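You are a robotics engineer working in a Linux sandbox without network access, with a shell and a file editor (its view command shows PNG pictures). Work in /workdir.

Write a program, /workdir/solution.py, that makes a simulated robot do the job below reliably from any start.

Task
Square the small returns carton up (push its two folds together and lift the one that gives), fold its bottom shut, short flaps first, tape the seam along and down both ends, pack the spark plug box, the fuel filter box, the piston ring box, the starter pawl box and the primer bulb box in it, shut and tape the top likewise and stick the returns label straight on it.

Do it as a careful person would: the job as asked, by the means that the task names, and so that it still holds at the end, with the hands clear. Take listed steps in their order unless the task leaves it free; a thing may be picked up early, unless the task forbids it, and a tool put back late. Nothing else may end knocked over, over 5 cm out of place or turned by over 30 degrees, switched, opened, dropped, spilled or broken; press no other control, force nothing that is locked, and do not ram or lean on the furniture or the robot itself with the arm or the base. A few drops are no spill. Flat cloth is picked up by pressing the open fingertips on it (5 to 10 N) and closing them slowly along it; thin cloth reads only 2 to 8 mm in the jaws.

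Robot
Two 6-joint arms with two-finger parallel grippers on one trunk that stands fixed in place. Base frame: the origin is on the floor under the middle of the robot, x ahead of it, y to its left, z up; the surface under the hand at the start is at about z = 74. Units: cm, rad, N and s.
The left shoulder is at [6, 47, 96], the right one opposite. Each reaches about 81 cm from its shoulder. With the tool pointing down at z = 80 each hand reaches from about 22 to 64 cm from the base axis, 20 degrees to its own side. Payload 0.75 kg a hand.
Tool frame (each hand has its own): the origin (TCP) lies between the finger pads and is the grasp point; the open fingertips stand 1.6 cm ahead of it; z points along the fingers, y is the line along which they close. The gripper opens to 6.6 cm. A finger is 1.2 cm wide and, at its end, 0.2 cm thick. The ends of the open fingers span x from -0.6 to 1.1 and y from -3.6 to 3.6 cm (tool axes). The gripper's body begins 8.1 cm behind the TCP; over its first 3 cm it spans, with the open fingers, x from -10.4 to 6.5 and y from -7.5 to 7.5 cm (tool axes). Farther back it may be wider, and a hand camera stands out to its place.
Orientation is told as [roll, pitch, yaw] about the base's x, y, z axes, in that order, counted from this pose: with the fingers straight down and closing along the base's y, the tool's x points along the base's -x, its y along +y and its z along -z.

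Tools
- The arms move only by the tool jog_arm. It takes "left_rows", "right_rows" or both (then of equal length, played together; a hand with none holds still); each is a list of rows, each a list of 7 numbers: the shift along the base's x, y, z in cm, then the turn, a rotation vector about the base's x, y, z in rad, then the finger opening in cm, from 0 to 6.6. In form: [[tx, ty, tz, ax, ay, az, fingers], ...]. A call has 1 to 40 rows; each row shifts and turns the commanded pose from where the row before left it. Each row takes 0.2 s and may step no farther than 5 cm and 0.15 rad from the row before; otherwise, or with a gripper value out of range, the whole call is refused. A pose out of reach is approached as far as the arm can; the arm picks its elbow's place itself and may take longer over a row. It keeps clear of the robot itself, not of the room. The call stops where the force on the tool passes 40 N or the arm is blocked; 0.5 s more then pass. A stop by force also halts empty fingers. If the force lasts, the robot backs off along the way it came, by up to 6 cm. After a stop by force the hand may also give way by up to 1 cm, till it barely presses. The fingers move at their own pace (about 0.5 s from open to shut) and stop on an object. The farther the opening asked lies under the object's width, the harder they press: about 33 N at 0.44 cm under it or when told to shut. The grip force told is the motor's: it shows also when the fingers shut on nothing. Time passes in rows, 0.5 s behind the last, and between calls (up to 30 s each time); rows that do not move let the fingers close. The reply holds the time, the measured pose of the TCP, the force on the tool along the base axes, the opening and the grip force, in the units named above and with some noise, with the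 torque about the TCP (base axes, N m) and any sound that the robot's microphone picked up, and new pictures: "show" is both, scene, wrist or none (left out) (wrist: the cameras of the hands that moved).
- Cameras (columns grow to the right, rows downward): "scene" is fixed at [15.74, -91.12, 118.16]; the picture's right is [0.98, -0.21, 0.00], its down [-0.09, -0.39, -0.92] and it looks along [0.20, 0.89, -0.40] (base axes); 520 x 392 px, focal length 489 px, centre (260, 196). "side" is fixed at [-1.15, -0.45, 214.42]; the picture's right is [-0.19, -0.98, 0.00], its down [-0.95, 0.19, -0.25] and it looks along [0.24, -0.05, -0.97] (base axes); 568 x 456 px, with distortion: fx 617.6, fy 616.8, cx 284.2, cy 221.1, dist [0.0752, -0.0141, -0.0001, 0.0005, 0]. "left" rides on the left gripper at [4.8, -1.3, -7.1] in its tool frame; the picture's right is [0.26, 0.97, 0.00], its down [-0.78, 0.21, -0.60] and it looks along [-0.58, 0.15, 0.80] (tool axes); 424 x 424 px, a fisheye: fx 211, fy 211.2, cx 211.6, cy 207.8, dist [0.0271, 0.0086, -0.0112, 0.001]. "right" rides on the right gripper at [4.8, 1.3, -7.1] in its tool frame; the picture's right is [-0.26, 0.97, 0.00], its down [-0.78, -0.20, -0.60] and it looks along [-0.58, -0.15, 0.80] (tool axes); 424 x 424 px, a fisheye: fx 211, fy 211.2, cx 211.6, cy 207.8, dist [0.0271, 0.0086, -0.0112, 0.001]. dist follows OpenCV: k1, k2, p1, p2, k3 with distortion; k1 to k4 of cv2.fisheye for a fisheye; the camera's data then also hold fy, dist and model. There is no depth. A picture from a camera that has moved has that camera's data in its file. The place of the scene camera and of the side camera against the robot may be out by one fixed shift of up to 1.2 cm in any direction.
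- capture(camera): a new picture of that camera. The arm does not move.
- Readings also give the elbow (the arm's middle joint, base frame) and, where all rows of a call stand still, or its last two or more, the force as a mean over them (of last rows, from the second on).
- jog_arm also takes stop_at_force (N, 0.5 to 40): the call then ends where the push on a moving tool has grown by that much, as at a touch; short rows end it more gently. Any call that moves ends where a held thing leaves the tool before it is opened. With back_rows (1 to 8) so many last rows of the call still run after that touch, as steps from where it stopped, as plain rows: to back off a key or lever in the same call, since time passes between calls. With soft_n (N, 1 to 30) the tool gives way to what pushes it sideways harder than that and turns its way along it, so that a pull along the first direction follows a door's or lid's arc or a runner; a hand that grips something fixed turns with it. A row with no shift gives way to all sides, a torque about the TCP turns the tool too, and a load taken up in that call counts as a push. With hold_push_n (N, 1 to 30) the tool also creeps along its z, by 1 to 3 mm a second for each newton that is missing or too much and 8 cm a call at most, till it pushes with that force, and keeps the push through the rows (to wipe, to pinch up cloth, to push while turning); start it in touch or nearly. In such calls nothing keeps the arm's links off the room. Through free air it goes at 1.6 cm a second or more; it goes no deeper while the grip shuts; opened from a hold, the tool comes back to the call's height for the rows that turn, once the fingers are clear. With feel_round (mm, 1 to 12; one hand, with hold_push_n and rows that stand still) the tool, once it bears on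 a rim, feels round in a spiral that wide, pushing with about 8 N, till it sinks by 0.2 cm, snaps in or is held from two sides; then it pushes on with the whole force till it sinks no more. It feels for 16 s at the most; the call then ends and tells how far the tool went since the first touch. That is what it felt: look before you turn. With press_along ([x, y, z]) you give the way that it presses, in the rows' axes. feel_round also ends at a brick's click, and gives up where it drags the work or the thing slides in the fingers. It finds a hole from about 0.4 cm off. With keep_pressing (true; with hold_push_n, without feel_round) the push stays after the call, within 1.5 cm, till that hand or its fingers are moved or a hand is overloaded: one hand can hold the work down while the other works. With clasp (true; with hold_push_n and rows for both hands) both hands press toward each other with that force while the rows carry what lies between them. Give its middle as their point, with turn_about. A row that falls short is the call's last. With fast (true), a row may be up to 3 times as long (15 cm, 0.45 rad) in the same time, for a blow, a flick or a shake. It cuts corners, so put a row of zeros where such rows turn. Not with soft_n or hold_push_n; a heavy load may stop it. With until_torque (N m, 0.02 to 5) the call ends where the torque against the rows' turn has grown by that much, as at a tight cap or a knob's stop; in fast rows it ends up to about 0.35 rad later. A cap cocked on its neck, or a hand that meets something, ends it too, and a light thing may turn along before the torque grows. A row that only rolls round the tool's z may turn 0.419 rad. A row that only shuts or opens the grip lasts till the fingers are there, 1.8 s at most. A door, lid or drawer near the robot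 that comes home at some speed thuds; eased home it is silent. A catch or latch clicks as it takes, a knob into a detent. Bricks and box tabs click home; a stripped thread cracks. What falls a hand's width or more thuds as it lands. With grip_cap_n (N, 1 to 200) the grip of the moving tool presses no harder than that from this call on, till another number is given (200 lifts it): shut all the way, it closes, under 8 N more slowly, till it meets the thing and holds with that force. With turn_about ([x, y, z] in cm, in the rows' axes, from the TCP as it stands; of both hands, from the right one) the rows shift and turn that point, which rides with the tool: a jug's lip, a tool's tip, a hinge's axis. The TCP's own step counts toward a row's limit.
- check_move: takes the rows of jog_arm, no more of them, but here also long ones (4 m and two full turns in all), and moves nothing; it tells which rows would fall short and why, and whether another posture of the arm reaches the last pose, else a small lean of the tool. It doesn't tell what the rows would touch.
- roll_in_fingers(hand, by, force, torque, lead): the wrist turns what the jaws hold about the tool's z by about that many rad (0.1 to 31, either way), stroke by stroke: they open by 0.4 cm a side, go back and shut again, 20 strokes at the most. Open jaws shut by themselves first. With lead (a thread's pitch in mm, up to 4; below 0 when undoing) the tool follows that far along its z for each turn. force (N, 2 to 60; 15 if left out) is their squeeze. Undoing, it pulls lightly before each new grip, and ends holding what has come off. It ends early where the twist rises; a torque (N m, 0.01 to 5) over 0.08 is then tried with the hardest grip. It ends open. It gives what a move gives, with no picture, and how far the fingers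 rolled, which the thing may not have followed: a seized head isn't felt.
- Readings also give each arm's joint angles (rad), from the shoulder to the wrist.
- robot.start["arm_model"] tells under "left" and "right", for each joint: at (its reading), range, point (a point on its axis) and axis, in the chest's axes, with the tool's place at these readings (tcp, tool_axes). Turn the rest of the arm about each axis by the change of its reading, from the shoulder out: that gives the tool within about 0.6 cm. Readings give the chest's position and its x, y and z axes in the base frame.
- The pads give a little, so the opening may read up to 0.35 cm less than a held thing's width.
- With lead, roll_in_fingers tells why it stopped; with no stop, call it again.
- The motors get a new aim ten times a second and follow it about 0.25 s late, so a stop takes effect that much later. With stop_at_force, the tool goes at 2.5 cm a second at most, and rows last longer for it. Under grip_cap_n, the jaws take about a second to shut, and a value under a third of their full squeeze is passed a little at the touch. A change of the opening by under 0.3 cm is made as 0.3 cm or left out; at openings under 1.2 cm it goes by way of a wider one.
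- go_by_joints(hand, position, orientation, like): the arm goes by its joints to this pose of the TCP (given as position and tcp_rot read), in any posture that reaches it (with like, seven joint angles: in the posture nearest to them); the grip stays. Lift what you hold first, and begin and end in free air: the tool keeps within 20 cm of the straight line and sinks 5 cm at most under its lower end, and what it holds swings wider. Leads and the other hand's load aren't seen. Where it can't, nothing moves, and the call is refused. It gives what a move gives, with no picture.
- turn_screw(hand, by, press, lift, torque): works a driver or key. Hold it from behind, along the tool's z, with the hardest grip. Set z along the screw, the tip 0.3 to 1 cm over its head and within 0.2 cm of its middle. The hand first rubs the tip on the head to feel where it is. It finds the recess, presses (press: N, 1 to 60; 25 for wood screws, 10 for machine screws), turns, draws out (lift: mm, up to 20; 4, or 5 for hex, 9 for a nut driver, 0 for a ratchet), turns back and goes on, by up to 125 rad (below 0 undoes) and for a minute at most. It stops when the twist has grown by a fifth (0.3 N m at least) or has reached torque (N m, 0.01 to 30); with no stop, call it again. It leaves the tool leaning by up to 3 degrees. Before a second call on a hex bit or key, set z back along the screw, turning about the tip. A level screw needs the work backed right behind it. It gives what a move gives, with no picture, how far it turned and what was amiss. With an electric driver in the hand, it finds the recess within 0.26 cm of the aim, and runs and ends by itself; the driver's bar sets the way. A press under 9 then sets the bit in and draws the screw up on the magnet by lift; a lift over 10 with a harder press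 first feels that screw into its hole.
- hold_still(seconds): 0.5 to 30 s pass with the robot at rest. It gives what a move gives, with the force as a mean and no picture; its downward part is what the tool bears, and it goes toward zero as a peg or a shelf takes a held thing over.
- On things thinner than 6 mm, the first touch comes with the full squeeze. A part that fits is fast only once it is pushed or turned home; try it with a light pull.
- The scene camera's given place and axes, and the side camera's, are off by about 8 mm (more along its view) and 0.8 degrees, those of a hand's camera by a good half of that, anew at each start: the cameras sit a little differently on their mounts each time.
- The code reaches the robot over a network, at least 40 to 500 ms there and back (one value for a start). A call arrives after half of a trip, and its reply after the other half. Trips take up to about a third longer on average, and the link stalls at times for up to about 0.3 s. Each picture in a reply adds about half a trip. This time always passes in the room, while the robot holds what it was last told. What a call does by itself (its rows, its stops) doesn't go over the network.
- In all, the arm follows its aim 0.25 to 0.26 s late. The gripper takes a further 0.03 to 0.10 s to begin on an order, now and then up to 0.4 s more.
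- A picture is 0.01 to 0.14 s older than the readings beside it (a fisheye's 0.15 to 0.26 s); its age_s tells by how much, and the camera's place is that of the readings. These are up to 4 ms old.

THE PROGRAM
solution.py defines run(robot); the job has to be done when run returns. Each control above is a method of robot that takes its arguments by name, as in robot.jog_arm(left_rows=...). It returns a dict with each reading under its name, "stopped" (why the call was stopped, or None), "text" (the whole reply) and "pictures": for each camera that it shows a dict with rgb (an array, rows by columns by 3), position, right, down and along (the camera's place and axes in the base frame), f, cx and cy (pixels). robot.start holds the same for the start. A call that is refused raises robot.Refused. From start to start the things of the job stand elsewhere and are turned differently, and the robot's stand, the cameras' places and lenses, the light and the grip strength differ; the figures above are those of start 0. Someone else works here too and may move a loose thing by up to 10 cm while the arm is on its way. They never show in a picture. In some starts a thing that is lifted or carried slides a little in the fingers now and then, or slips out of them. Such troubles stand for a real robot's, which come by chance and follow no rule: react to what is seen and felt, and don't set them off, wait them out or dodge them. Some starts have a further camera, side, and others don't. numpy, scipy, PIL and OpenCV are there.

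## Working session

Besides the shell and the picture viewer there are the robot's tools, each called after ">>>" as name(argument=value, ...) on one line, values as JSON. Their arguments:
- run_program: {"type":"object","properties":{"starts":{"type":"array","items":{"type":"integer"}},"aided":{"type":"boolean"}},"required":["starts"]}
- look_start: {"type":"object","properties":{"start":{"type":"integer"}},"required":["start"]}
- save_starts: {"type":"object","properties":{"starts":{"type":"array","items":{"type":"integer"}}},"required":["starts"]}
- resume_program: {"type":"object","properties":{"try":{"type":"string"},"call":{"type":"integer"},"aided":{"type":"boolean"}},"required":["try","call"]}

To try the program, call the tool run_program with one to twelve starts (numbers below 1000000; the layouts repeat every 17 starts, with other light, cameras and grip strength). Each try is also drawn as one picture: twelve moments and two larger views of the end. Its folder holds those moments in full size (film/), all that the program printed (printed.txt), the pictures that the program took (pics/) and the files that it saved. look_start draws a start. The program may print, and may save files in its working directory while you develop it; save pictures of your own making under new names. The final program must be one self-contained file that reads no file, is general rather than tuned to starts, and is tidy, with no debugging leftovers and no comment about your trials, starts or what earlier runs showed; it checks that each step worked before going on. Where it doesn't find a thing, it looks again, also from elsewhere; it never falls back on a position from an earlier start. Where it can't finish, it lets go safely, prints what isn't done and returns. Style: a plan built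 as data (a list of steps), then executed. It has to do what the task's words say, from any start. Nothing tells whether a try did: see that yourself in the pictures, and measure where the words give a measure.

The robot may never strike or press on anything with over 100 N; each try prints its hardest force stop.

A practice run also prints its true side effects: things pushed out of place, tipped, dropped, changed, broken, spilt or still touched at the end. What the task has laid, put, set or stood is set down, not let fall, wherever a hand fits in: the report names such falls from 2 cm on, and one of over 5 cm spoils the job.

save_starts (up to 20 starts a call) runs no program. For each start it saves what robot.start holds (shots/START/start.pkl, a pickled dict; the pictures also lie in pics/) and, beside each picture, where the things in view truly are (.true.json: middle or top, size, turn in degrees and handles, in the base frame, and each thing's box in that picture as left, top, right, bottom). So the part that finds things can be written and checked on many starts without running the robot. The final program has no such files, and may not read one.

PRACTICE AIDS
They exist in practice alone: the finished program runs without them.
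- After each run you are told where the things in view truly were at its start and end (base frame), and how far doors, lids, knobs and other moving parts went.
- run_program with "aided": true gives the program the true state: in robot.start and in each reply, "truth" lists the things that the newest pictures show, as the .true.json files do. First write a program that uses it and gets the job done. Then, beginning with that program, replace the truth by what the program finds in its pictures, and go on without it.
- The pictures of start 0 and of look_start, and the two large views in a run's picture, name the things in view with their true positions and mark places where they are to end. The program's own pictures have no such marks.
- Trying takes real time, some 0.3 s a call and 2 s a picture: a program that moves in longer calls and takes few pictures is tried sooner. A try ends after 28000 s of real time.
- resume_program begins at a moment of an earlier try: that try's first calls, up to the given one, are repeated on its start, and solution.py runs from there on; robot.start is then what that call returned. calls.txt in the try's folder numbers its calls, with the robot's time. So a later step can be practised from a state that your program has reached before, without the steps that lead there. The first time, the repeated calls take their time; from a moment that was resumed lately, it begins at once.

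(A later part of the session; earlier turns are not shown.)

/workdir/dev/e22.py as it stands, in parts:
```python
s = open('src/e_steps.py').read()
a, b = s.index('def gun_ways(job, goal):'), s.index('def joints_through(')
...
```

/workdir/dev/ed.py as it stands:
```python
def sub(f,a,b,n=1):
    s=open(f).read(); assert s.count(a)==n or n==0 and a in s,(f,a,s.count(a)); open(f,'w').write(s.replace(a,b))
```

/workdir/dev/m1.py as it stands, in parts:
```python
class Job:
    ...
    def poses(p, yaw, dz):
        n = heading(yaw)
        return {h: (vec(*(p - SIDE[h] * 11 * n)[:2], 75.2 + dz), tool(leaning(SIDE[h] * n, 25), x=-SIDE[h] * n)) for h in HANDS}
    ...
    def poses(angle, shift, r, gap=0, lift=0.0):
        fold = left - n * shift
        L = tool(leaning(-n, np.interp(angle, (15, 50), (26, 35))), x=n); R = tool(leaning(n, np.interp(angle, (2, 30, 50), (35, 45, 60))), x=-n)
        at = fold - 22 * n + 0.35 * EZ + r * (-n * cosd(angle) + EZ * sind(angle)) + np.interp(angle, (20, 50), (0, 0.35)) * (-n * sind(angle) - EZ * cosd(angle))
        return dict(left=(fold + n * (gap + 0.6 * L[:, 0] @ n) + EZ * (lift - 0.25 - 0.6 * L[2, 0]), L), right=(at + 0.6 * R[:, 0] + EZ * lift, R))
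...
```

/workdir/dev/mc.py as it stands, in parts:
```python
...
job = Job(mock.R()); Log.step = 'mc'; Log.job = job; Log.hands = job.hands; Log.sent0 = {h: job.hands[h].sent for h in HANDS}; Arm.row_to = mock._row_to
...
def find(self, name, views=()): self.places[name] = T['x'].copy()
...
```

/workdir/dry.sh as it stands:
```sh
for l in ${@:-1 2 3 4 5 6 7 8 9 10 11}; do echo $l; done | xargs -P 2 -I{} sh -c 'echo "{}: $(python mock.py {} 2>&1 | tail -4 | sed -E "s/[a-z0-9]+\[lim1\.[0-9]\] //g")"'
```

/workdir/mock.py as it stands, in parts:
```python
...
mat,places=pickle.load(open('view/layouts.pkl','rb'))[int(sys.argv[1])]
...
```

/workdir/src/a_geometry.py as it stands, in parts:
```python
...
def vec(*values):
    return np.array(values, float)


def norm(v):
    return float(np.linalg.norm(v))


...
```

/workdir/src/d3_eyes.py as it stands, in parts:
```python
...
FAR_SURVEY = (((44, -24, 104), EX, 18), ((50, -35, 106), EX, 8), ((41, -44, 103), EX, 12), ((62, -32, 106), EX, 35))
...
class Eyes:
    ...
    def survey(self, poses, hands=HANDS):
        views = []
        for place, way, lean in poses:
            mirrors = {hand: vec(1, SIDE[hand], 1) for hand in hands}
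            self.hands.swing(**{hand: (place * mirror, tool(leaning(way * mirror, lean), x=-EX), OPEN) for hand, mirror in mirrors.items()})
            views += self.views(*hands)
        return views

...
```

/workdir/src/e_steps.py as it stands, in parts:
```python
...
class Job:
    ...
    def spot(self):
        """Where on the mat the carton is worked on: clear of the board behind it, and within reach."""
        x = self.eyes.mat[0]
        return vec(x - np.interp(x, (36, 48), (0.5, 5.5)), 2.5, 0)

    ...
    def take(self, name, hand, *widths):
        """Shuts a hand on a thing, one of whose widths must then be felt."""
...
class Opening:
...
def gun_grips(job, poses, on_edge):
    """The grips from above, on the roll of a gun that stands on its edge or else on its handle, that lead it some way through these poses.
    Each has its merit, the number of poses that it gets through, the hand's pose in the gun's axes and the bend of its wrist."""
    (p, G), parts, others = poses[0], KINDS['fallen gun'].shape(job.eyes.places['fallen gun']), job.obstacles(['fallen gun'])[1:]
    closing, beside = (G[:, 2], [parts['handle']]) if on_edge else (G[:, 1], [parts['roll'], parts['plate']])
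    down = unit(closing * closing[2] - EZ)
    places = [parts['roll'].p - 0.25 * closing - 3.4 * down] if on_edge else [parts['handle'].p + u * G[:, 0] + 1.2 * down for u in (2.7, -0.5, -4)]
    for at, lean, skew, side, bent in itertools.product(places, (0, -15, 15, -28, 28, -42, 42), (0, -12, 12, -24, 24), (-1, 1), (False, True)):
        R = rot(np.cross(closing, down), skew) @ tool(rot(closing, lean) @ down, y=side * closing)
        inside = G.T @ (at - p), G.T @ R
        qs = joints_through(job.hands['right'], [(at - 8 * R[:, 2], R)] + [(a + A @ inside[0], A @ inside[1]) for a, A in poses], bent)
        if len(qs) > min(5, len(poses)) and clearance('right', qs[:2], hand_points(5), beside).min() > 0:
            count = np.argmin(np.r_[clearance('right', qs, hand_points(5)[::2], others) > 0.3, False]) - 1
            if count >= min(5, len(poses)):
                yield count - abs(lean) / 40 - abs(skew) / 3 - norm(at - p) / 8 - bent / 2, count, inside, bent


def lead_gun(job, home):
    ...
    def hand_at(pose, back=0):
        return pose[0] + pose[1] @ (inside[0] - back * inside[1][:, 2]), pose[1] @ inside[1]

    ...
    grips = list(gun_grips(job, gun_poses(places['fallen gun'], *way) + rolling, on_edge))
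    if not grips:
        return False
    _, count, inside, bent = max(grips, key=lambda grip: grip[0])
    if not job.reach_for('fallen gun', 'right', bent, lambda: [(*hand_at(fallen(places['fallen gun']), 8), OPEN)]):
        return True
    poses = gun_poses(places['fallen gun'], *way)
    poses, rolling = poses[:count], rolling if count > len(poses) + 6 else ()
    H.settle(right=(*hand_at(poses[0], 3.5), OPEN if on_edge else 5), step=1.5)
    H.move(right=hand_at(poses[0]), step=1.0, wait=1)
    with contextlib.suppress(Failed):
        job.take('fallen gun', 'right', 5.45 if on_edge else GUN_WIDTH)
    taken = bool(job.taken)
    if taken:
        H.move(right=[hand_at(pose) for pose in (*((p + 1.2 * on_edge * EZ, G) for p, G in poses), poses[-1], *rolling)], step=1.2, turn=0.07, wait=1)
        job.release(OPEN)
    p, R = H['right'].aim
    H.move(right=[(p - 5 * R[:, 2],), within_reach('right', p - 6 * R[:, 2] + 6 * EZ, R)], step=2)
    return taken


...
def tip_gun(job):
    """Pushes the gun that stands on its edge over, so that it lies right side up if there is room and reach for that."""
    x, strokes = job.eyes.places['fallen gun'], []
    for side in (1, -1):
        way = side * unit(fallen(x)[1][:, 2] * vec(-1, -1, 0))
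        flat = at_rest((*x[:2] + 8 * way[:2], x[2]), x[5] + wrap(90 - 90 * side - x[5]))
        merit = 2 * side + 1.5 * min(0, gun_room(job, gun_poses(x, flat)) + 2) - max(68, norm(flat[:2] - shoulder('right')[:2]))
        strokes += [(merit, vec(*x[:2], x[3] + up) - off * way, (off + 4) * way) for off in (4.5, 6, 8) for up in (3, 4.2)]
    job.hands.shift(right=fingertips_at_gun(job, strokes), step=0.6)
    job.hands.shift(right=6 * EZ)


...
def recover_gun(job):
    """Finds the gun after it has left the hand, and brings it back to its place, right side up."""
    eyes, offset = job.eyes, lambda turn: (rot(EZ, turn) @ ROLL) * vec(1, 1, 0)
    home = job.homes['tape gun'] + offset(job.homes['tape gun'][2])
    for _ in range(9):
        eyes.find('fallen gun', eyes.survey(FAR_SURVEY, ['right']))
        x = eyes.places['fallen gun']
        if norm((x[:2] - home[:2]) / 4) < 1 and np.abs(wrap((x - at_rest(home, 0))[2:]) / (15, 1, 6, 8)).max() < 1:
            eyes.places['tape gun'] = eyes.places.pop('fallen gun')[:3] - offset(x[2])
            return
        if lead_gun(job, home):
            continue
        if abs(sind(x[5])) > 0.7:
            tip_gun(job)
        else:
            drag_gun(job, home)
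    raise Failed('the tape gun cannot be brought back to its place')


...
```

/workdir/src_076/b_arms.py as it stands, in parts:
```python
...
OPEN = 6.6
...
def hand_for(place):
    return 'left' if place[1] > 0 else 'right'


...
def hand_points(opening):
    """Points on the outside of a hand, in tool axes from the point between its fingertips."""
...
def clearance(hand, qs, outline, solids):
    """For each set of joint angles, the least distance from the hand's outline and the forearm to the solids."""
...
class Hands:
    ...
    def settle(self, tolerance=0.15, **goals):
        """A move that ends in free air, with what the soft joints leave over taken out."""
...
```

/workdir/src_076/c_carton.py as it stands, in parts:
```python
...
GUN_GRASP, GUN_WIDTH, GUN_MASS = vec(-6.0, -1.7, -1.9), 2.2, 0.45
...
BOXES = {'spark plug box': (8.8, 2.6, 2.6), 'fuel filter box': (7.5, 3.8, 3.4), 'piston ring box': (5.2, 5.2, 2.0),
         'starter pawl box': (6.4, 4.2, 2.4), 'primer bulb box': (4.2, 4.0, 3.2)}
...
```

>>> run_program(starts=[3,4,5,6,7,9], aided=true)

```text
start 3: the program ran to its end; ended at 1300 s after 461 calls; force stops 0; side effects: none; picture: runs/078_start3/film.png
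truly, at the start (base frame, cm): small returns carton middle [36.3, 9.3, 74.4], turned -87.0 degrees; spark plug box middle [26.2, 36.3, 75.3], turned 157.0 degrees; small returns carton inside top [31.9, 9.1, 82.0], turned -87.0 degrees; fuel filter box middle [36.2, 43.5, 75.7], turned -115.0 degrees; piston ring box middle [38.4, -43.6, 75.0], turned -100.0 degrees; starter pawl box middle [23.6, -29.5, 75.2], turned -80.0 degrees; primer bulb box middle [31.8, -22.7, 75.6], turned -105.0 degrees; returns label middle [48.6, 39.1, 81.5], turned -90.0 degrees; label feeder middle [51.2, 39.1, 77.7], turned -90.0 degrees; small returns carton left top flap middle [44.6, 13.2, 75.0], turned to 0.0 degrees (shut 90.0, open 0.0); small returns carton back bottom flap middle [28.2, -6.1, 75.3], turned to 0.0 degrees (shut 90.0, open 0.0); small returns carton left wall middle [36.2, 12.8, 75.0], turned to 2.0 degrees (shut 90.0, open 0.0); small returns carton back wall middle [37.0, -5.7, 75.3], turned to 178.0 degrees (shut 90.0, open 0.0); small returns carton front top flap middle [45.2, 9.7, 74.4], turned to 0.0 degrees (shut 90.0, open 0.0); small returns carton left bottom flap middle [27.7, 12.4, 75.0], turned to 0.0 degrees (shut 90.0, open 0.0); small returns carton back top flap middle [45.9, -5.3, 75.3], turned to 0.0 degrees (shut 90.0, open 0.0)
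truly, at the end (base frame, cm): small returns carton middle [28.9, -0.4, 86.8], turned -58.0 degrees; spark plug box middle [26.2, 36.3, 75.3], turned 157.0 degrees; small returns carton inside top [35.4, 3.6, 91.3], turned -58.0 degrees; fuel filter box middle [36.2, 43.5, 75.7], turned -115.0 degrees; piston ring box middle [30.7, -22.4, 75.0], turned -172.0 degrees; starter pawl box middle [22.5, -26.3, 75.2], turned -48.0 degrees; primer bulb box middle [36.9, -17.2, 75.6], turned -88.0 degrees; returns label middle [48.6, 39.1, 81.5], turned -90.0 degrees; small returns carton left bottom flap middle [31.5, 9.5, 91.3], turned to 93.1 degrees (shut 90.0, open 0.0); small returns carton left wall middle [29.6, 12.8, 86.8], turned to 87.4 degrees (shut 90.0, open 0.0); small returns carton front bottom flap middle [31.5, 1.2, 94.2], turned to 53.3 degrees (shut 90.0, open 0.0); small returns carton back bottom flap middle [39.6, 5.5, 94.2], turned to 53.2 degrees (shut 90.0, open 0.0); small returns carton right bottom flap middle [39.6, -2.8, 91.3], turned to 92.7 degrees (shut 90.0, open 0.0); small returns carton right wall middle [41.5, -6.1, 86.8], turned to 87.4 degrees (shut 90.0, open 0.0); small returns carton back wall middle [42.2, 7.1, 86.8], turned to 92.6 degrees (shut 90.0, open 0.0); small returns carton left top flap middle [29.6, 12.8, 78.4], turned to 0.0 degrees (shut 90.0, open 0.0)
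truly, parts that move: small returns carton left top flap turns from 90 (shut) to 0 (open) degrees: 0 at the start, 0 to 0 on the way, 0 at the end; small returns carton back bottom flap turns from 90 (shut) to 0 (open) degrees: 0 at the start, -1.5 to 90.4 on the way, 53.2 at the end; small returns carton left wall turns from 90 (shut) to 0 (open) degrees: 2 at the start, 2 to 134.6 on the way, 87.4 at the end; small returns carton back wall turns from 90 (shut) to 0 (open) degrees: 178 at the start, 45.5 to 178 on the way, 92.6 at the end; small returns carton front top flap turns from 90 (shut) to 0 (open) degrees: 0 at the start, 0 to 2 on the way, 1.4 at the end; small returns carton left bottom flap turns from 90 (shut) to 0 (open) degrees: 0 at the start, 0 to 153.4 on the way, 93.1 at the end; small returns carton back top flap turns from 90 (shut) to 0 (open) degrees: 0 at the start, -0.3 to 1 on the way, 0.7 at the end; small returns carton front bottom flap turns from 90 (shut) to 0 (open) degrees: 0 at the start, -1.4 to 90.4 on the way, 53.3 at the end
ready[mat [37.  6.]] stand[a74] square[a98] short1[/88/90; /93/93] long1[/45/51] tape1[|| show; 55,-28,142,77,4,-179; nolead; by-3,-5; 52,-32,154,77,3,178; lead; 54,-33,-19,80,-69,90X; THING MISSEEN fallen gun [  -0.4    0.3    1.1   -0.3   19.9 -178.7]; lead; 46,-20,-20,80,-8,90X; lead; 52,-27,-6,77,0,-0; lead; 52,-25,9,77,-0,0; MISSEEN [-0.5  0.8] yaw1 ang5 flap0 s0.49; || wall; 51,-27,108,79,21,-90; nolead; by9,3; 63,-23,86,77,-0,0; lead; 52,-25,9,77,0,-0; || aloft; 56,-28,150,79,21,-90; nolead; by4,7; 60,-22,132,79,21,-90; nolead; by6,6; 63,-18,143,77,-0,0; nolead; by-17,-6; 50,-22,147,77,1,-1; lead; 46,-32,29,77,-0,0; lead; 52,-25,30,77,0,0; THING MISSEEN fallen gun [-0.4  0.  -0.1  0.1 -0.6  0.2]; lead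; 52,-24,10,77,-0,0] END tape1 #461 t1300

start 4: the program ran to its end; ended at 1222 s after 417 calls; force stops 0; side effects: none; picture: runs/078_start4/film.png
truly, at the start (base frame, cm): small returns carton middle [44.0, 10.3, 74.4], turned -84.0 degrees; spark plug box middle [36.2, 46.0, 75.3], turned 42.0 degrees; small returns carton inside top [39.6, 9.8, 82.0], turned -84.0 degrees; fuel filter box middle [29.5, 30.5, 75.7], turned -3.0 degrees; piston ring box middle [29.7, -22.9, 75.0], turned 47.0 degrees; starter pawl box middle [32.0, -32.2, 75.2], turned 131.0 degrees; primer bulb box middle [40.9, -22.3, 75.6], turned -67.0 degrees; returns label middle [60.4, 35.6, 81.5], turned -61.0 degrees; small returns carton left wall middle [43.6, 13.8, 75.0], turned to 2.0 degrees (shut 90.0, open 0.0); small returns carton left bottom flap middle [35.2, 12.8, 75.0], turned to 0.0 degrees (shut 90.0, open 0.0); small returns carton left top flap middle [52.0, 14.7, 75.0], turned to 0.0 degrees (shut 90.0, open 0.0); small returns carton front bottom flap middle [35.2, 9.3, 74.4], turned to 0.0 degrees (shut 90.0, open 0.0); small returns carton back bottom flap middle [36.9, -5.6, 75.3], turned to 0.0 degrees (shut 90.0, open 0.0); small returns carton front top flap middle [52.8, 11.3, 74.4], turned to 0.0 degrees (shut 90.0, open 0.0); small returns carton back wall middle [45.7, -4.6, 75.3], turned to 178.0 degrees (shut 90.0, open 0.0); label feeder middle [62.6, 36.8, 77.7], turned -61.0 degrees
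truly, at the end (base frame, cm): small returns carton middle [32.4, -1.5, 86.8], turned -58.0 degrees; spark plug box middle [36.2, 46.0, 75.3], turned 42.0 degrees; small returns carton inside top [38.9, 2.6, 91.3], turned -58.0 degrees; fuel filter box middle [29.5, 30.5, 75.7], turned -3.0 degrees; piston ring box middle [24.6, -17.8, 75.0], turned 4.0 degrees; starter pawl box middle [43.6, -19.1, 75.2], turned 99.0 degrees; primer bulb box middle [37.6, -17.4, 75.6], turned -81.0 degrees; returns label middle [60.4, 35.6, 81.5], turned -61.0 degrees; small returns carton left bottom flap middle [35.0, 8.5, 91.3], turned to 92.8 degrees (shut 90.0, open 0.0); small returns carton front bottom flap middle [34.8, 0.0, 94.5], turned to 47.9 degrees (shut 90.0, open 0.0); small returns carton left wall middle [33.1, 11.8, 86.8], turned to 87.8 degrees (shut 90.0, open 0.0); small returns carton right bottom flap middle [43.0, -3.8, 91.4], turned to 92.5 degrees (shut 90.0, open 0.0); small returns carton back bottom flap middle [43.1, 4.6, 94.2], turned to 53.1 degrees (shut 90.0, open 0.0); small returns carton right wall middle [45.0, -7.1, 86.8], turned to 87.8 degrees (shut 90.0, open 0.0); small returns carton left top flap middle [33.1, 11.8, 78.4], turned to 0.0 degrees (shut 90.0, open 0.0); small returns carton back wall middle [45.7, 6.2, 86.8], turned to 92.2 degrees (shut 90.0, open 0.0)
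truly, parts that move: small returns carton left wall turns from 90 (shut) to 0 (open) degrees: 2 at the start, 2 to 133.8 on the way, 87.8 at the end; small returns carton left bottom flap turns from 90 (shut) to 0 (open) degrees: 0 at the start, 0 to 153.8 on the way, 92.8 at the end; small returns carton left top flap turns from 90 (shut) to 0 (open) degrees: 0 at the start, 0 to 0 on the way, 0 at the end; small returns carton front bottom flap turns from 90 (shut) to 0 (open) degrees: 0 at the start, -1.4 to 82.3 on the way, 47.9 at the end; small returns carton back bottom flap turns from 90 (shut) to 0 (open) degrees: 0 at the start, -1.5 to 90.4 on the way, 53.1 at the end; small returns carton front top flap turns from 90 (shut) to 0 (open) degrees: 0 at the start, 0 to 1.6 on the way, 1.6 at the end; small returns carton back wall turns from 90 (shut) to 0 (open) degrees: 178 at the start, 46.2 to 178 on the way, 92.2 at the end; small returns carton back top flap turns from 90 (shut) to 0 (open) degrees: 0 at the start, 0 to 1.6 on the way, 0.1 at the end
ready[mat [42.  6.]] stand[a75] square[a98] short1[/86/90; /93/93] long1[/53/48] tape1[|| aloft; 47,-31,146,77,3,178; nolead; by-9,8; 39,-25,135,77,4,-179; lead; 52,-35,27,79,21,-90; lead; 57,-27,-8,77,-0,0; lead; 58,-25,10,77,0,-0; || between; 63,-20,125,77,0,-0; nolead; by-12,0; 56,-19,128,77,1,-1; lead; 57,-25,10,77,0,-0; || show; 57,-37,146,77,4,-179; nolead; by5,4; 62,-34,126,77,4,-179; lead; 58,-32,8,79,-1,-90; lead; 58,-27,-9,77,0,-0; lead; 58,-25,9,77,-0,0] END tape1 #417 t1222

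start 5: the program ran to its end; ended at 1371 s after 460 calls; force stops 2, the hardest at 40 N; side effects: rt pawls on the floor; picture: runs/078_start5/film.png
truly, at the start (base frame, cm): small returns carton middle [48.0, 1.0, 74.4], turned -115.0 degrees; spark plug box middle [34.9, 33.7, 75.3], turned -127.0 degrees; small returns carton inside top [44.0, 2.9, 82.0], turned -115.0 degrees; fuel filter box middle [44.3, 36.3, 75.7], turned -160.0 degrees; piston ring box middle [35.0, -25.8, 75.0], turned -96.0 degrees; starter pawl box middle [37.1, -46.1, 75.2], turned 17.0 degrees; primer bulb box middle [37.5, -38.0, 75.6], turned 86.0 degrees; returns label middle [61.9, 33.6, 81.5], turned -85.0 degrees; small returns carton left bottom flap middle [41.9, 7.8, 75.0], turned to 0.0 degrees (shut 90.0, open 0.0); small returns carton back bottom flap middle [33.6, -8.8, 75.3], turned to 0.0 degrees (shut 90.0, open 0.0); small returns carton right bottom flap middle [32.4, -12.1, 74.6], turned to -0.0 degrees (shut 90.0, open 0.0); small returns carton front bottom flap middle [40.0, 4.8, 74.4], turned to 0.0 degrees (shut 90.0, open 0.0); small returns carton back wall middle [41.6, -12.6, 75.3], turned to 178.0 degrees (shut 90.0, open 0.0); small returns carton left wall middle [49.5, 4.2, 75.0], turned to 2.0 degrees (shut 90.0, open 0.0); small returns carton back top flap middle [49.6, -16.4, 75.3], turned to 0.0 degrees (shut 90.0, open 0.0); small returns carton left top flap middle [57.2, 0.5, 75.0], turned to 0.0 degrees (shut 90.0, open 0.0)
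truly, at the end (base frame, cm): small returns carton middle [35.2, -1.1, 86.8], turned -58.0 degrees; spark plug box middle [34.9, 33.7, 75.3], turned -127.0 degrees; small returns carton inside top [41.6, 3.0, 91.3], turned -58.0 degrees; fuel filter box middle [44.3, 36.3, 75.7], turned -160.0 degrees; piston ring box middle [43.7, -27.6, 75.0], turned -80.0 degrees; starter pawl box middle [4.0, -61.7, 1.2], turned 133.0 degrees; primer bulb box middle [73.7, -24.5, 75.6], turned 131.0 degrees; returns label middle [61.9, 33.6, 81.5], turned -85.0 degrees; small returns carton left bottom flap middle [37.7, 8.9, 91.6], turned to 88.7 degrees (shut 90.0, open 0.0); small returns carton front bottom flap middle [37.6, 0.5, 94.4], turned to 48.5 degrees (shut 90.0, open 0.0); small returns carton left wall middle [35.9, 12.2, 86.8], turned to 87.4 degrees (shut 90.0, open 0.0); small returns carton right bottom flap middle [45.9, -3.4, 91.4], turned to 92.3 degrees (shut 90.0, open 0.0); small returns carton back bottom flap middle [45.9, 5.0, 94.2], turned to 53.1 degrees (shut 90.0, open 0.0); small returns carton right wall middle [47.8, -6.7, 86.8], turned to 87.4 degrees (shut 90.0, open 0.0); small returns carton left top flap middle [35.9, 12.2, 78.4], turned to 0.0 degrees (shut 90.0, open 0.0); small returns carton back wall middle [48.5, 6.6, 86.8], turned to 92.6 degrees (shut 90.0, open 0.0)
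truly, parts that move: small returns carton left bottom flap turns from 90 (shut) to 0 (open) degrees: 0 at the start, 0 to 146 on the way, 88.7 at the end; small returns carton back bottom flap turns from 90 (shut) to 0 (open) degrees: 0 at the start, -1.5 to 90.3 on the way, 53.1 at the end; small returns carton right bottom flap turns from 90 (shut) to 0 (open) degrees: -0 at the start, -0 to 152.1 on the way, 92.3 at the end; small returns carton front bottom flap turns from 90 (shut) to 0 (open) degrees: 0 at the start, -1.4 to 83.3 on the way, 48.5 at the end; small returns carton back wall turns from 90 (shut) to 0 (open) degrees: 178 at the start, 45.8 to 178 on the way, 92.6 at the end; small returns carton left wall turns from 90 (shut) to 0 (open) degrees: 2 at the start, 2 to 134.2 on the way, 87.4 at the end; small returns carton back top flap turns from 90 (shut) to 0 (open) degrees: 0 at the start, 0 to 1.9 on the way, 0.4 at the end; small returns carton left top flap turns from 90 (shut) to 0 (open) degrees: 0 at the start, 0 to 0 on the way, 0 at the end
Trying to drop: not recovered.
ready[mat [47.  1.]] stand[a74] square[a98] short1[/89/92] long1[/53/49] 
GAVE UP tape1 #458: || show; 58,-28,141,77,4,-179; nolead; by-9,8; 52,-22,152,77,3,178; #158 stopped in row 1 (right hand): the force on the tool passed  ; nolead; by-11,-4; 42,-26,172,77,3,178; #186 stopped in row 5 (right hand): the force on the tool passed  ; F stopped in row 5 (right hand): the force; 45,-25,173,77,4,-179; nolead; by-1,-6; 44,-29,-163,77,3,178; lead; 60,-38,-0,79,21,-90; lead; 63,-33,-11,77,-0,-0; lead; 62,-30,10,77,-0,-0; || aloft; 52,-35,141,77,4,-179; nolead; by-6,0; 48,-35,147,77,3,178; lead; 48,-35,49,77,4,-179; THING MISSEEN fallen gun [-0.4 -0.4 -0.3 -0.3  1.4 -4.8]; lead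; 80,-27,34,80,-69,90X; F the fallen gun is not to be seen; 80,-27,34,80,-69,90X; F the fallen gun is not to be seen; 80,-27,34,80,-69,90X; F the fallen gun is not to be seen END tape1 #460 t1370

start 6: the program ran to its end; ended at 761 s after 270 calls; force stops 0; side effects: none; picture: runs/078_start6/film.png
truly, at the start (base frame, cm): small returns carton middle [45.4, 12.6, 74.4], turned -76.0 degrees; spark plug box middle [31.7, 45.7, 75.3], turned 146.0 degrees; small returns carton inside top [41.1, 11.5, 82.0], turned -76.0 degrees; fuel filter box middle [40.7, 32.1, 75.7], turned -123.0 degrees; piston ring box middle [31.5, -22.4, 75.0], turned -79.0 degrees; starter pawl box middle [30.8, -31.2, 75.2], turned -94.0 degrees; primer bulb box middle [37.8, -39.0, 75.6], turned 86.0 degrees; returns label middle [52.6, 39.0, 81.5], turned -121.0 degrees; small returns carton left wall middle [44.5, 16.0, 75.0], turned to 2.0 degrees (shut 90.0, open 0.0); small returns carton left bottom flap middle [36.3, 13.8, 75.0], turned to 0.0 degrees (shut 90.0, open 0.0); small returns carton back bottom flap middle [40.6, -4.2, 75.3], turned to 0.0 degrees (shut 90.0, open 0.0); small returns carton left top flap middle [52.8, 18.1, 75.0], turned to 0.0 degrees (shut 90.0, open 0.0); small returns carton front bottom flap middle [36.8, 10.3, 74.4], turned to 0.0 degrees (shut 90.0, open 0.0); small returns carton front top flap middle [54.0, 14.8, 74.4], turned to 0.0 degrees (shut 90.0, open 0.0); label feeder middle [54.8, 37.7, 77.7], turned -121.0 degrees; small returns carton back wall middle [49.2, -1.9, 75.3], turned to 178.0 degrees (shut 90.0, open 0.0)
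truly, at the end (base frame, cm): small returns carton middle [32.8, -1.2, 86.8], turned -58.0 degrees; spark plug box middle [31.7, 45.7, 75.3], turned 146.0 degrees; small returns carton inside top [39.3, 2.8, 91.3], turned -58.0 degrees; fuel filter box middle [40.7, 32.1, 75.7], turned -123.0 degrees; piston ring box middle [31.5, -22.4, 75.0], turned -79.0 degrees; starter pawl box middle [30.8, -31.2, 75.2], turned -94.0 degrees; primer bulb box middle [37.7, -40.1, 75.6], turned 69.0 degrees; returns label middle [52.6, 39.0, 81.5], turned -121.0 degrees; small returns carton left bottom flap middle [35.5, 8.7, 91.3], turned to 93.2 degrees (shut 90.0, open 0.0); red tape gun middle [42.5, -3.3, 95.9], turned 127.0 degrees; small returns carton left wall middle [33.6, 12.1, 86.8], turned to 87.5 degrees (shut 90.0, open 0.0); small returns carton front bottom flap middle [36.1, 0.8, 91.9], turned to 90.4 degrees (shut 90.0, open 0.0); small returns carton right bottom flap middle [43.5, -3.6, 91.3], turned to 92.8 degrees (shut 90.0, open 0.0); small returns carton back bottom flap middle [42.9, 4.3, 91.9], turned to 90.4 degrees (shut 90.0, open 0.0); small returns carton right wall middle [45.4, -6.9, 86.8], turned to 87.5 degrees (shut 90.0, open 0.0); small returns carton left top flap middle [33.6, 12.1, 78.4], turned to 0.0 degrees (shut 90.0, open 0.0)
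truly, parts that move: small returns carton left wall turns from 90 (shut) to 0 (open) degrees: 2 at the start, 2 to 135 on the way, 87.5 at the end; small returns carton left bottom flap turns from 90 (shut) to 0 (open) degrees: 0 at the start, 0 to 153.6 on the way, 93.2 at the end; small returns carton back bottom flap turns from 90 (shut) to 0 (open) degrees: 0 at the start, -1.5 to 90.4 on the way, 90.4 at the end; small returns carton left top flap turns from 90 (shut) to 0 (open) degrees: 0 at the start, 0 to 0 on the way, 0 at the end; small returns carton front bottom flap turns from 90 (shut) to 0 (open) degrees: 0 at the start, -1.4 to 90.4 on the way, 90.4 at the end; small returns carton front top flap turns from 90 (shut) to 0 (open) degrees: 0 at the start, 0 to 1 on the way, 1 at the end; small returns carton back wall turns from 90 (shut) to 0 (open) degrees: 178 at the start, 45 to 178 on the way, 92.5 at the end; small returns carton right bottom flap turns from 90 (shut) to 0 (open) degrees: -0 at the start, -0 to 153.1 on the way, 92.8 at the end
Trying to drop: not recovered.
ready[mat [42.  6.]] stand[a74] square[a98] short1[/85/91; /93/93] long1[/53/50] 
GAVE UP tape1 #268: || show; 62,-38,175,77,3,178; nolead; by-1,6; 61,-33,167,77,3,178; lead; 57,-31,18,79,21,-90; lead; 58,-27,-14,77,-0,-0; lead; 57,-25,9,77,-0,0; || top; #243 stopped in row 4 (right hand): the held thing left the tool; ; F stopped in row 4 (right hand): the held ; 40,-1,127,98,45,-106X; nolead; F the fallen gun lies out of reach; 40,-1,127,98,45,-106X; nolead; F the fallen gun lies out of reach END tape1 #270 t761

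start 7: the program ran to its end; ended at 566 s after 202 calls; force stops 0; side effects: none; picture: runs/078_start7/film.png
truly, at the start (base frame, cm): small returns carton middle [41.7, 0.2, 74.4], turned -72.0 degrees; spark plug box middle [35.0, 43.2, 75.3], turned 165.0 degrees; small returns carton inside top [37.4, -1.2, 82.1], turned -72.0 degrees; fuel filter box middle [29.5, 34.4, 75.7], turned 8.0 degrees; piston ring box middle [24.3, -25.4, 75.0], turned 45.0 degrees; starter pawl box middle [25.9, -40.3, 75.2], turned -37.0 degrees; primer bulb box middle [33.8, -28.0, 75.6], turned -103.0 degrees; returns label middle [49.0, 34.7, 81.5], turned -88.0 degrees; small returns carton back bottom flap middle [37.7, -16.8, 75.3], turned to 0.0 degrees (shut 90.0, open 0.0); small returns carton front bottom flap middle [33.2, -2.5, 74.4], turned to 0.0 degrees (shut 90.0, open 0.0); small returns carton left bottom flap middle [32.5, 1.0, 75.0], turned to 0.0 degrees (shut 90.0, open 0.0); small returns carton back wall middle [46.2, -14.1, 75.3], turned to 178.0 degrees (shut 90.0, open 0.0); small returns carton left wall middle [40.6, 3.5, 75.0], turned to 2.0 degrees (shut 90.0, open 0.0); small returns carton back top flap middle [54.7, -11.5, 75.3], turned to 0.0 degrees (shut 90.0, open 0.0); small returns carton front top flap middle [50.1, 2.8, 74.4], turned to 0.0 degrees (shut 90.0, open 0.0); small returns carton left top flap middle [48.7, 6.1, 75.0], turned to 0.0 degrees (shut 90.0, open 0.0)
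truly, at the end (base frame, cm): small returns carton middle [29.6, -1.5, 86.8], turned -59.0 degrees; spark plug box middle [35.0, 43.2, 75.3], turned 165.0 degrees; small returns carton inside top [36.1, 2.4, 91.3], turned -59.0 degrees; fuel filter box middle [29.5, 34.4, 75.7], turned 8.0 degrees; piston ring box middle [24.3, -25.4, 75.0], turned 45.0 degrees; starter pawl box middle [25.9, -40.3, 75.2], turned -37.0 degrees; primer bulb box middle [33.0, -28.0, 75.6], turned -92.0 degrees; returns label middle [49.0, 34.7, 81.5], turned -88.0 degrees; small returns carton left bottom flap middle [32.4, 8.4, 91.3], turned to 93.0 degrees (shut 90.0, open 0.0); small returns carton left wall middle [30.5, 11.8, 86.8], turned to 87.7 degrees (shut 90.0, open 0.0); red tape gun middle [37.2, -0.3, 96.3], turned 121.0 degrees; small returns carton front bottom flap middle [32.8, 0.4, 91.9], turned to 90.4 degrees (shut 90.0, open 0.0); small returns carton right bottom flap middle [40.2, -4.1, 91.3], turned to 93.9 degrees (shut 90.0, open 0.0); small returns carton right wall middle [42.1, -7.4, 86.8], turned to 87.7 degrees (shut 90.0, open 0.0); small returns carton back bottom flap middle [39.7, 3.9, 91.9], turned to 90.4 degrees (shut 90.0, open 0.0); small returns carton left top flap middle [30.5, 11.8, 78.4], turned to 0.0 degrees (shut 90.0, open 0.0)
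truly, parts that move: small returns carton back bottom flap turns from 90 (shut) to 0 (open) degrees: 0 at the start, -1.4 to 90.4 on the way, 90.4 at the end; small returns carton front bottom flap turns from 90 (shut) to 0 (open) degrees: 0 at the start, -1.4 to 90.4 on the way, 90.4 at the end; small returns carton left bottom flap turns from 90 (shut) to 0 (open) degrees: 0 at the start, 0 to 153.3 on the way, 93 at the end; small returns carton back wall turns from 90 (shut) to 0 (open) degrees: 178 at the start, 45 to 178 on the way, 92.3 at the end; small returns carton left wall turns from 90 (shut) to 0 (open) degrees: 2 at the start, 2 to 135 on the way, 87.7 at the end; small returns carton back top flap turns from 90 (shut) to 0 (open) degrees: 0 at the start, 0 to 1.9 on the way, 0.8 at the end; small returns carton front top flap turns from 90 (shut) to 0 (open) degrees: 0 at the start, 0 to 1.1 on the way, 0.8 at the end; small returns carton left top flap turns from 90 (shut) to 0 (open) degrees: 0 at the start, 0 to 0 on the way, 0 at the end
Trying to drop: not recovered.
ready[mat [38.  1.]] open[THING MISSEEN flat carton [ 0.4  0.1 -0. ]] stand[a74] square[a99] short1[/90/88; /93/94] long1[/53/50] 
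GAVE UP tape1 #200: || top; #160 stopped in row 5 (right hand): the held thing left the tool; ; F stopped in row 5 (right hand): the held ; 36,3,121,97,31,-90X; F the fallen gun is not to be seen; 36,3,121,97,31,-90X; nolead; F the fallen gun lies out of reach END tape1 #202 t566

start 9: the program ran to its end; ended at 1092 s after 341 calls; force stops 0; side effects: none; picture: runs/078_start9/film.png
truly, at the start (base frame, cm): small returns carton middle [48.3, 4.8, 74.4], turned -102.0 degrees; spark plug box middle [37.6, 31.2, 75.3], turned 34.0 degrees; small returns carton inside top [44.0, 5.8, 82.0], turned -102.0 degrees; fuel filter box middle [46.5, 29.9, 75.7], turned -96.0 degrees; piston ring box middle [31.6, -23.7, 75.0], turned -168.0 degrees; starter pawl box middle [37.1, -32.1, 75.2], turned -93.0 degrees; primer bulb box middle [47.7, -24.9, 75.6], turned -89.0 degrees; returns label middle [60.0, 33.9, 81.5], turned -71.0 degrees; small returns carton back bottom flap middle [36.4, -7.9, 75.3], turned to 0.0 degrees (shut 90.0, open 0.0); small returns carton left bottom flap middle [40.8, 10.1, 75.0], turned to 0.0 degrees (shut 90.0, open 0.0); small returns carton right bottom flap middle [36.0, -11.4, 74.6], turned to -0.0 degrees (shut 90.0, open 0.0); small returns carton back wall middle [45.1, -9.8, 75.3], turned to 178.0 degrees (shut 90.0, open 0.0); small returns carton front bottom flap middle [39.6, 6.7, 74.4], turned to 0.0 degrees (shut 90.0, open 0.0); small returns carton left wall middle [49.1, 8.3, 75.0], turned to 2.0 degrees (shut 90.0, open 0.0); small returns carton back top flap middle [53.8, -11.7, 75.3], turned to 0.0 degrees (shut 90.0, open 0.0); small returns carton left top flap middle [57.4,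 6.4, 75.0], turned to 0.0 degrees (shut 90.0, open 0.0)
truly, at the end (base frame, cm): small returns carton middle [34.6, 0.1, 86.8], turned -59.0 degrees; spark plug box middle [37.6, 31.2, 75.3], turned 34.0 degrees; small returns carton inside top [41.2, 4.0, 91.3], turned -59.0 degrees; fuel filter box middle [46.5, 29.9, 75.7], turned -96.0 degrees; piston ring box middle [31.6, -23.7, 75.0], turned -168.0 degrees; starter pawl box middle [37.1, -32.1, 75.2], turned -93.0 degrees; primer bulb box middle [39.8, -23.0, 75.6], turned 163.0 degrees; returns label middle [60.0, 33.9, 81.5], turned -71.0 degrees; small returns carton left bottom flap middle [37.4, 10.0, 91.3], turned to 93.2 degrees (shut 90.0, open 0.0); small returns carton left wall middle [35.6, 13.3, 86.8], turned to 87.4 degrees (shut 90.0, open 0.0); small returns carton front bottom flap middle [37.2, 1.6, 94.2], turned to 53.3 degrees (shut 90.0, open 0.0); small returns carton back bottom flap middle [45.5, 5.8, 94.2], turned to 52.9 degrees (shut 90.0, open 0.0); small returns carton right bottom flap middle [45.2, -2.5, 91.3], turned to 92.9 degrees (shut 90.0, open 0.0); small returns carton right wall middle [47.1, -5.9, 86.8], turned to 87.4 degrees (shut 90.0, open 0.0); small returns carton left top flap middle [35.6, 13.3, 78.4], turned to 0.0 degrees (shut 90.0, open 0.0); small returns carton back wall middle [48.1, 7.4, 86.8], turned to 92.6 degrees (shut 90.0, open 0.0)
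truly, parts that move: small returns carton back bottom flap turns from 90 (shut) to 0 (open) degrees: 0 at the start, -1.5 to 89.8 on the way, 52.9 at the end; small returns carton left bottom flap turns from 90 (shut) to 0 (open) degrees: 0 at the start, 0 to 153.2 on the way, 93.2 at the end; small returns carton right bottom flap turns from 90 (shut) to 0 (open) degrees: -0 at the start, -0 to 153.3 on the way, 92.9 at the end; small returns carton back wall turns from 90 (shut) to 0 (open) degrees: 178 at the start, 46 to 178 on the way, 92.6 at the end; small returns carton front bottom flap turns from 90 (shut) to 0 (open) degrees: 0 at the start, -1.4 to 90.4 on the way, 53.3 at the end; small returns carton left wall turns from 90 (shut) to 0 (open) degrees: 2 at the start, 2 to 134 on the way, 87.4 at the end; small returns carton back top flap turns from 90 (shut) to 0 (open) degrees: 0 at the start, 0 to 1.9 on the way, 0.1 at the end; small returns carton left top flap turns from 90 (shut) to 0 (open) degrees: 0 at the start, 0 to 0 on the way, 0 at the end
ready[mat [47.  1.]] stand[a73] square[a98] short1[/86/92; /93/93] long1[/50/49] tape1[|| aloft; 57,-31,159,79,21,-90; nolead; by3,8; 60,-25,140,79,21,-90; lead; 63,-33,-6,77,0,-0; lead; 62,-30,10,77,0,-0; || wall; 55,-31,108,79,21,-90; nolead; by8,3; 63,-28,103,77,0,-0; lead; 62,-30,10,77,0,-0; || show; 54,-34,99,79,21,-90; nolead; by8,1; 61,-33,79,79,21,-90; lead; 63,-33,-12,77,0,-0; lead; 62,-30,10,77,-0,0] END tape1 #341 t1092
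```

```bash
cd /workdir; grep -nE "^#?(15[3-9]|16[0-2]|18[2-7]) " runs/078_start5/log.txt | cut -c1-260 | head -20; head -c 600 runs/078_start5/log.txt | tail -c 300; grep -n "DROP aloft" runs/078_start5/log.txt
```

```text
212:#153 t425 jog r[ 56.9 -28.   82.7] e[-0.1  0.   0.1] r1 F[0 0 2] o6.59  
213:#154 view right
215:#155 t427 jog r[ 58.  -28.6  78.7] e[-0.1 -0.2  0.1] r1 F[-6 -2  2] o5.00  
216:#156 t428 jog r[ 58.1 -28.5  78.6] e[ 0. -0. -0.] r0 F[ 1 -1  5] o5.00  
217:#157 t429 jog r[ 60.2 -28.   78.4] e[1.1 0.8 3.1] r4 F[-11  -3  22] o4.96  
218:#158 t430 jog r[ 60.5 -28.5  78.3] e[1.4 0.3 3. ] r4 F[-2 -2  0] o1.92 stopped in row 1 (right hand): the force on the tool passed its limit at 40 N (the readings are from after the stop); the commanded pose is now the measured one 
220:#159 t431 go_ l[ 31.8  21.9 105.6] e[-0.1  0.  -0.3] r1 F[-2  0 -2] o6.59  
221:#160 t432 go_ r[ 60.7 -28.4  78.3] e[1.6 0.4 3. ] r5 F[ 6  2 -2] o1.92  
223:#161 t434 jog r[ 58.3 -28.   89.4] e[-0.2  0.  -0.4] r0 F[ 0 -1 -2] o0.00  
225:#162 t439 jog r[ 49.7 -22.7  86.8] e[-0.1 -0.1 -0.3] r0 F[ 6  3 -1] o0.00  
249:#182 t491 jog r[ 50.7 -29.1  79.5] e[0.  0.2 0.8] r1 F[-9 -2 11] o4.96  
250:#183 t492 jog r[ 51.1 -29.1  79.5] e[0.4 0.3 0.8] r1 F[-8 -1 17] o5.00  
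251:#184 t493 jog r[ 51.1 -29.1  79.5] e[0.4 0.3 0.8] r1 F[-1  1 25] o4.96  
252:#185 t494 jog r[ 51.  -29.4  79.5] e[ 0.3 -0.   0.8] r1 F[ 3  1 22] o5.03  
253:#186 t496 jog r[ 52.9 -28.8  79.5] e[1.3 0.7 4.2] r5 F[3 1 6] o5.00 stopped in row 5 (right hand): the force on the tool passed its limit at 40 N (the readings are from after the stop); the commanded pose is now the measured one 
255:#187 t496 go_ l[ 31.9  21.9 106. ] e[0.1 0.1 0. ] r0 F[0 0 0] o6.59  
right
#7 t12 jog l[44.6 27.7 93.8] e[ 0.2 -0.   0.1] r1 F[5 0 0] o6.59 r[ 44.7 -27.7  93.7] e[0.2 0.1 0. ] r1 F[ 7  0 -2] o6.59  
#8 view left
#9 view right
#10 t16 jog l[61.3 46.4 91.2] e[-0.   0.1  0.2] r1 F[ 4 -1  0] o6.59 r[ 61.1 -46.7  90.8] e[-0.3 -0.4 -0.2] r1 F[ 3  0 -1] o6.59  
#11 t17 go_ 419:-- DROP aloft 305
```

```bash
cd /workdir && python - <<'EOF'
import sys; sys.path.insert(0, 'dev')
from ed import sub
f = 'src/e_steps.py'
sub(f, "clearance('right', qs[:2], hand_points(5), beside).min() > 0:", "clearance('right', qs[:2], hand_points(OPEN), beside).min() > 0.6:")
sub(f, "    H.settle(right=(*hand_at(poses[0], 3.5), OPEN if on_edge else 5), step=1.5)\n", "    H.settle(right=hand_at(poses[0], 4.5), step=1.5)\n")
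sub(f, """    with contextlib.suppress(Failed):
        job.take('fallen gun', 'right', 5.45 if on_edge else GUN_WIDTH)
""", """    if norm(H['right'].error) < 1.2:
        with contextlib.suppress(Failed):
            job.take('fallen gun', 'right', 5.45 if on_edge else GUN_WIDTH)
""")
sub(f, "strokes += [(merit, vec(*x[:2], x[3] + up) - off * way, (off + 4) * way) for off in (4.5, 6, 8) for up in (3, 4.2)]", "strokes += [(merit, vec(*x[:2], x[3] + 4.5) - off * way, (off + 4) * way) for off in (4.5, 6, 8)]")
sub(f, """        eyes.find('fallen gun', eyes.survey(FAR_SURVEY, ['right']))
        x = eyes.places['fallen gun']
""", """        views = eyes.survey(FAR_SURVEY, ['right'])
        eyes.find('fallen gun', views)
        for name in BOXES:
            if name in eyes.places and hand_for(eyes.places[name]) == 'right':
                eyes.spot(name, views, eyes.places[name])
        x = eyes.places['fallen gun']
""")
EOF
./mk.sh none 0 0 && time (for l in 2 5 6 9; do echo $l; done | xargs -P 2 -I{} sh -c 'python dev/mc.py {} 16 2>&1 | tail -8 | cut -c1-200'); sed -n '/^def gun_room/,/^def hold_seam/p' src/e_steps.py | sed -n '28,135p'
```

```text
[  65.  -36. -162.    0.] drag drag lead drag drag lead drag drag lead FAIL ught back to its place[] at [  62.  -44. -172.    0.] 10s
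[ 68. -34. 176.   0.] drag lead drag drag lead drag lead drag lead FAIL ught back to its place[] at [ 62. -44. 176.   0.] 10s
layout 5 mat [47.  1.] 14 of 16
[  64.  -31. -144.  180.] drag lead drag lead lead lead lead ok 8s
layout 2 mat [48.  1.] 16 of 16
layout 9 mat [47.  1.] 16 of 16
[ 72. -30. 102. 270.] tip+1 FAIL  gun lies out of reach[] at [ 79. -28. 102.   0.] 1s
layout 6 mat [42.  6.] 15 of 16
def joints_through(arm, poses, bent):
    """The arm's joint angles for as many of these poses as it gets through, one after the other, with ease."""
    qs = []
    for pose in poses:
        q, margin = arm.joints_for(*pose, qs[-1] if qs else None, bent and not qs)
        if min(margin, arm.ease(q)) < 0.03 or qs and np.abs(q - qs[-1]).max() > 0.7:
            break
        qs.append(q)
    return qs


def gun_grips(job, poses, on_edge):
    """The grips from above, on the roll of a gun that stands on its edge or else on its handle, that lead it some way through these poses.
    Each has its merit, the number of poses that it gets through, the hand's pose in the gun's axes and the bend of its wrist."""
    (p, G), parts, others = poses[0], KINDS['fallen gun'].shape(job.eyes.places['fallen gun']), job.obstacles(['fallen gun'])[1:]
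    closing, beside = (G[:, 2], [parts['handle']]) if on_edge else (G[:, 1], [parts['roll'], parts['plate']])
    down = unit(closing * closing[2] - EZ)
    places = [parts['roll'].p - 0.25 * closing - 3.4 * down] if on_edge else [parts['handle'].p + u * G[:, 0] + 1.2 * down for u in (2.7, -0.5, -4)]
    for at, lean, skew, side, bent in itertools.product(places, (0, -15, 15, -28, 28, -42, 42), (0, -12, 12, -24, 24), (-1, 1), (False, True)):
        R = rot(np.cross(closing, down), skew) @ tool(rot(closing, lean) @ down, y=side * closing)
        inside = G.T @ (at - p), G.T @ R
        qs = joints_through(job.hands['right'], [(at - 8 * R[:, 2], R)] + [(a + A @ inside[0], A @ inside[1]) for a, A in poses], bent)
        if len(qs) > min(5, len(poses)) and clearance('right', qs[:2], hand_points(OPEN), beside).min() > 0.6:
            count = np.argmin(np.r_[clearance('right', qs, hand_points(5)[::2], others) > 0.3, False]) - 1
            if count >= min(5, len(poses)):
                yield count - abs(lean) / 40 - abs(skew) / 3 - norm(at - p) / 8 - bent / 2, count, inside, bent


def lead_gun(job, home):
    """Takes the fallen gun and slides it as far as can be toward its own place. Unless it lies right side up, it is rolled on there by
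    a quarter turn. Tells whether the hand could take it."""
    def hand_at(pose, back=0):
        return pose[0] + pose[1] @ (inside[0] - back * inside[1][:, 2]), pose[1] @ inside[1]

    H, places = job.hands, job.eyes.places
    quarters = round(places['fallen gun'][5] / 90) % 4
    on_edge = quarters % 2
    goal, along = at_rest(home + (0, 7 * on_edge, 0), 90 * quarters), heading(home[2])
    (p, G), rim = fallen(goal), vec(*goal[:2], TABLE) + np.cross(along, EZ) * (2.7 if on_edge else ROLL_RADIUS)
    rolling = [(rim + rot(along, angle) @ (p - rim), rot(along, angle) @ G) for angle in np.linspace(0, 60 if on_edge else 80, 9) if quarters]
    way = gun_way(job, goal)
    grips = list(gun_grips(job, gun_poses(places['fallen gun'], *way) + rolling, on_edge))
    if not grips:
        return False
    _, count, inside, bent = max(grips, key=lambda grip: grip[0])
    if not job.reach_for('fallen gun', 'right', bent, lambda: [(*hand_at(fallen(places['fallen gun']), 8), OPEN)]):
        return True
    poses = gun_poses(places['fallen gun'], *way)
    poses, rolling = poses[:count], rolling if count > len(poses) + 6 else ()
    H.settle(right=hand_at(poses[0], 4.5), step=1.5)
    H.move(right=hand_at(poses[0]), step=1.0, wait=1)
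    if norm(H['right'].error) < 1.2:
        with contextlib.suppress(Failed):
            job.take('fallen gun', 'right', 5.45 if on_edge else GUN_WIDTH)
    taken = bool(job.taken)
    if taken:
        H.move(right=[hand_at(pose) for pose in (*((p + 1.2 * on_edge * EZ, G) for p, G in poses), poses[-1], *rolling)], step=1.2, turn=0.07, wait=1)
        job.release(OPEN)
    p, R = H['right'].aim
    H.move(right=[(p - 5 * R[:, 2],), within_reach('right', p - 6 * R[:, 2] + 6 * EZ, R)], step=2)
    return taken


def fingertips_at_gun(job, strokes):
    """Brings the shut fingertips to the start of the best of these strokes (merit, start, shift) that the hand can make. Tells its shift."""
    H, others, options = job.hands, job.obstacles(['fallen gun']), []
    gun = KINDS['fallen gun'].shape(job.eyes.places['fallen gun']).values()
    for (merit, start, shift), lean, aside, spin in itertools.product(strokes, (10, 25, 40, 55), (0, -45, 45), (0, -90, 90)):
        z = leaning(heading(azimuth(start - shoulder('right')) + aside), lean)
        R = rot(z, spin) @ tool(z, x=-EZ)
        qs = joints_through(H['right'], [(start + move, R) for move in (6 * EZ, 0, shift / 3, shift / 1.5, shift, shift + 6 * EZ)], False)
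        if len(qs) == 6:
            room = min(clearance('right', qs, hand_points(0), others).min(), clearance('right', qs[:2], hand_points(0), gun).min(), 1)
            options += [(merit + 3 * room - lean / 50 - abs(spin) / 300, start, shift, R)] * int(room > 0)
    if not options:
        raise Failed('the fallen gun lies out of reach')
    _, start, shift, R = max(options, key=lambda option: option[0])
    H.swing(right=(start + 6 * EZ, R, 0))
    H.settle(right=(start,), step=1.0)
    return shift


def tip_gun(job):
    """Pushes the gun that stands on its edge over, so that it lies right side up if there is room and reach for that."""
    x, strokes = job.eyes.places['fallen gun'], []
    for side in (1, -1):
        way = side * unit(fallen(x)[1][:, 2] * vec(-1, -1, 0))
        flat = at_rest((*x[:2] + 8 * way[:2], x[2]), x[5] + wrap(90 - 90 * side - x[5]))
        merit = 2 * side + 1.5 * min(0, gun_room(job, gun_poses(x, flat)) + 2) - max(68, norm(flat[:2] - shoulder('right')[:2]))
        strokes += [(merit, vec(*x[:2], x[3] + 4.5) - off * way, (off + 4) * way) for off in (4.5, 6, 8)]
    job.hands.shift(right=fingertips_at_gun(job, strokes), step=0.6)
    job.hands.shift(right=6 * EZ)


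def drag_gun(job, home):
    """Presses the fingertips on the flat gun's roll and drags it so that its handle comes nearer to where that belongs."""
    H, x, strokes = job.hands, job.eyes.places['fallen gun'], []
    handle, goal = (KINDS['fallen gun'].shape(place)['handle'].p for place in (x, at_rest(home, 0)))
    for shift in (length * heading(way) for length in (6, 12, 18) for way in range(0, 360, 20)):
        merit = gun_room(job, gun_poses(x, x + (*shift, 0, 0, 0))) - 0.3 * norm(handle + shift - goal)
        strokes.append((merit, vec(*x[:2], x[3] + 4.2) + 2 * unit(shift), shift))
    shift = fingertips_at_gun(job, sorted(strokes, key=lambda stroke: stroke[0])[-8:])
    for _ in range(6):
        H.move(right=(H['right'].aim[0] - 0.7 * EZ,), wait=1)
        if H['right'].error[2] > 0.9:
            break
    H.shift(right=shift, step=0.8)
    H.shift(right=8 * EZ)
real	1m36.518s
user	3m7.245s
sys	0m0.345s
```

```bash
cd /workdir && sh dry.sh 1 5 | cut -c1-300; cp -r src src_079; cat src/[a-f]*.py > solution.py && cp solution.py sol_079.py && python -c "import solution" && python -m pyflakes solution.py 2>/dev/null | head
```

```text
1: open[tape 1.0; spark0.6; prime1.0] stand[spark0.6] tape1[ok|.........; ok|ok; lim1.3] over[prime1.3] spark[label1.1] fuel[grasp 1.2 189 24 -8 ] primer[grasp 1.2 0 18 0 ] tape2[ok|.........; ok|ok; lim1.3] END label3 #447 t1156
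5: tape1[ok|.........; ok|ok; lim1.2] starter[grasp 1.2 180 24 -8 ; prime1.3] tape2[ok|.........; ok|ok; lim1.2] END label3 #447 t1167
```

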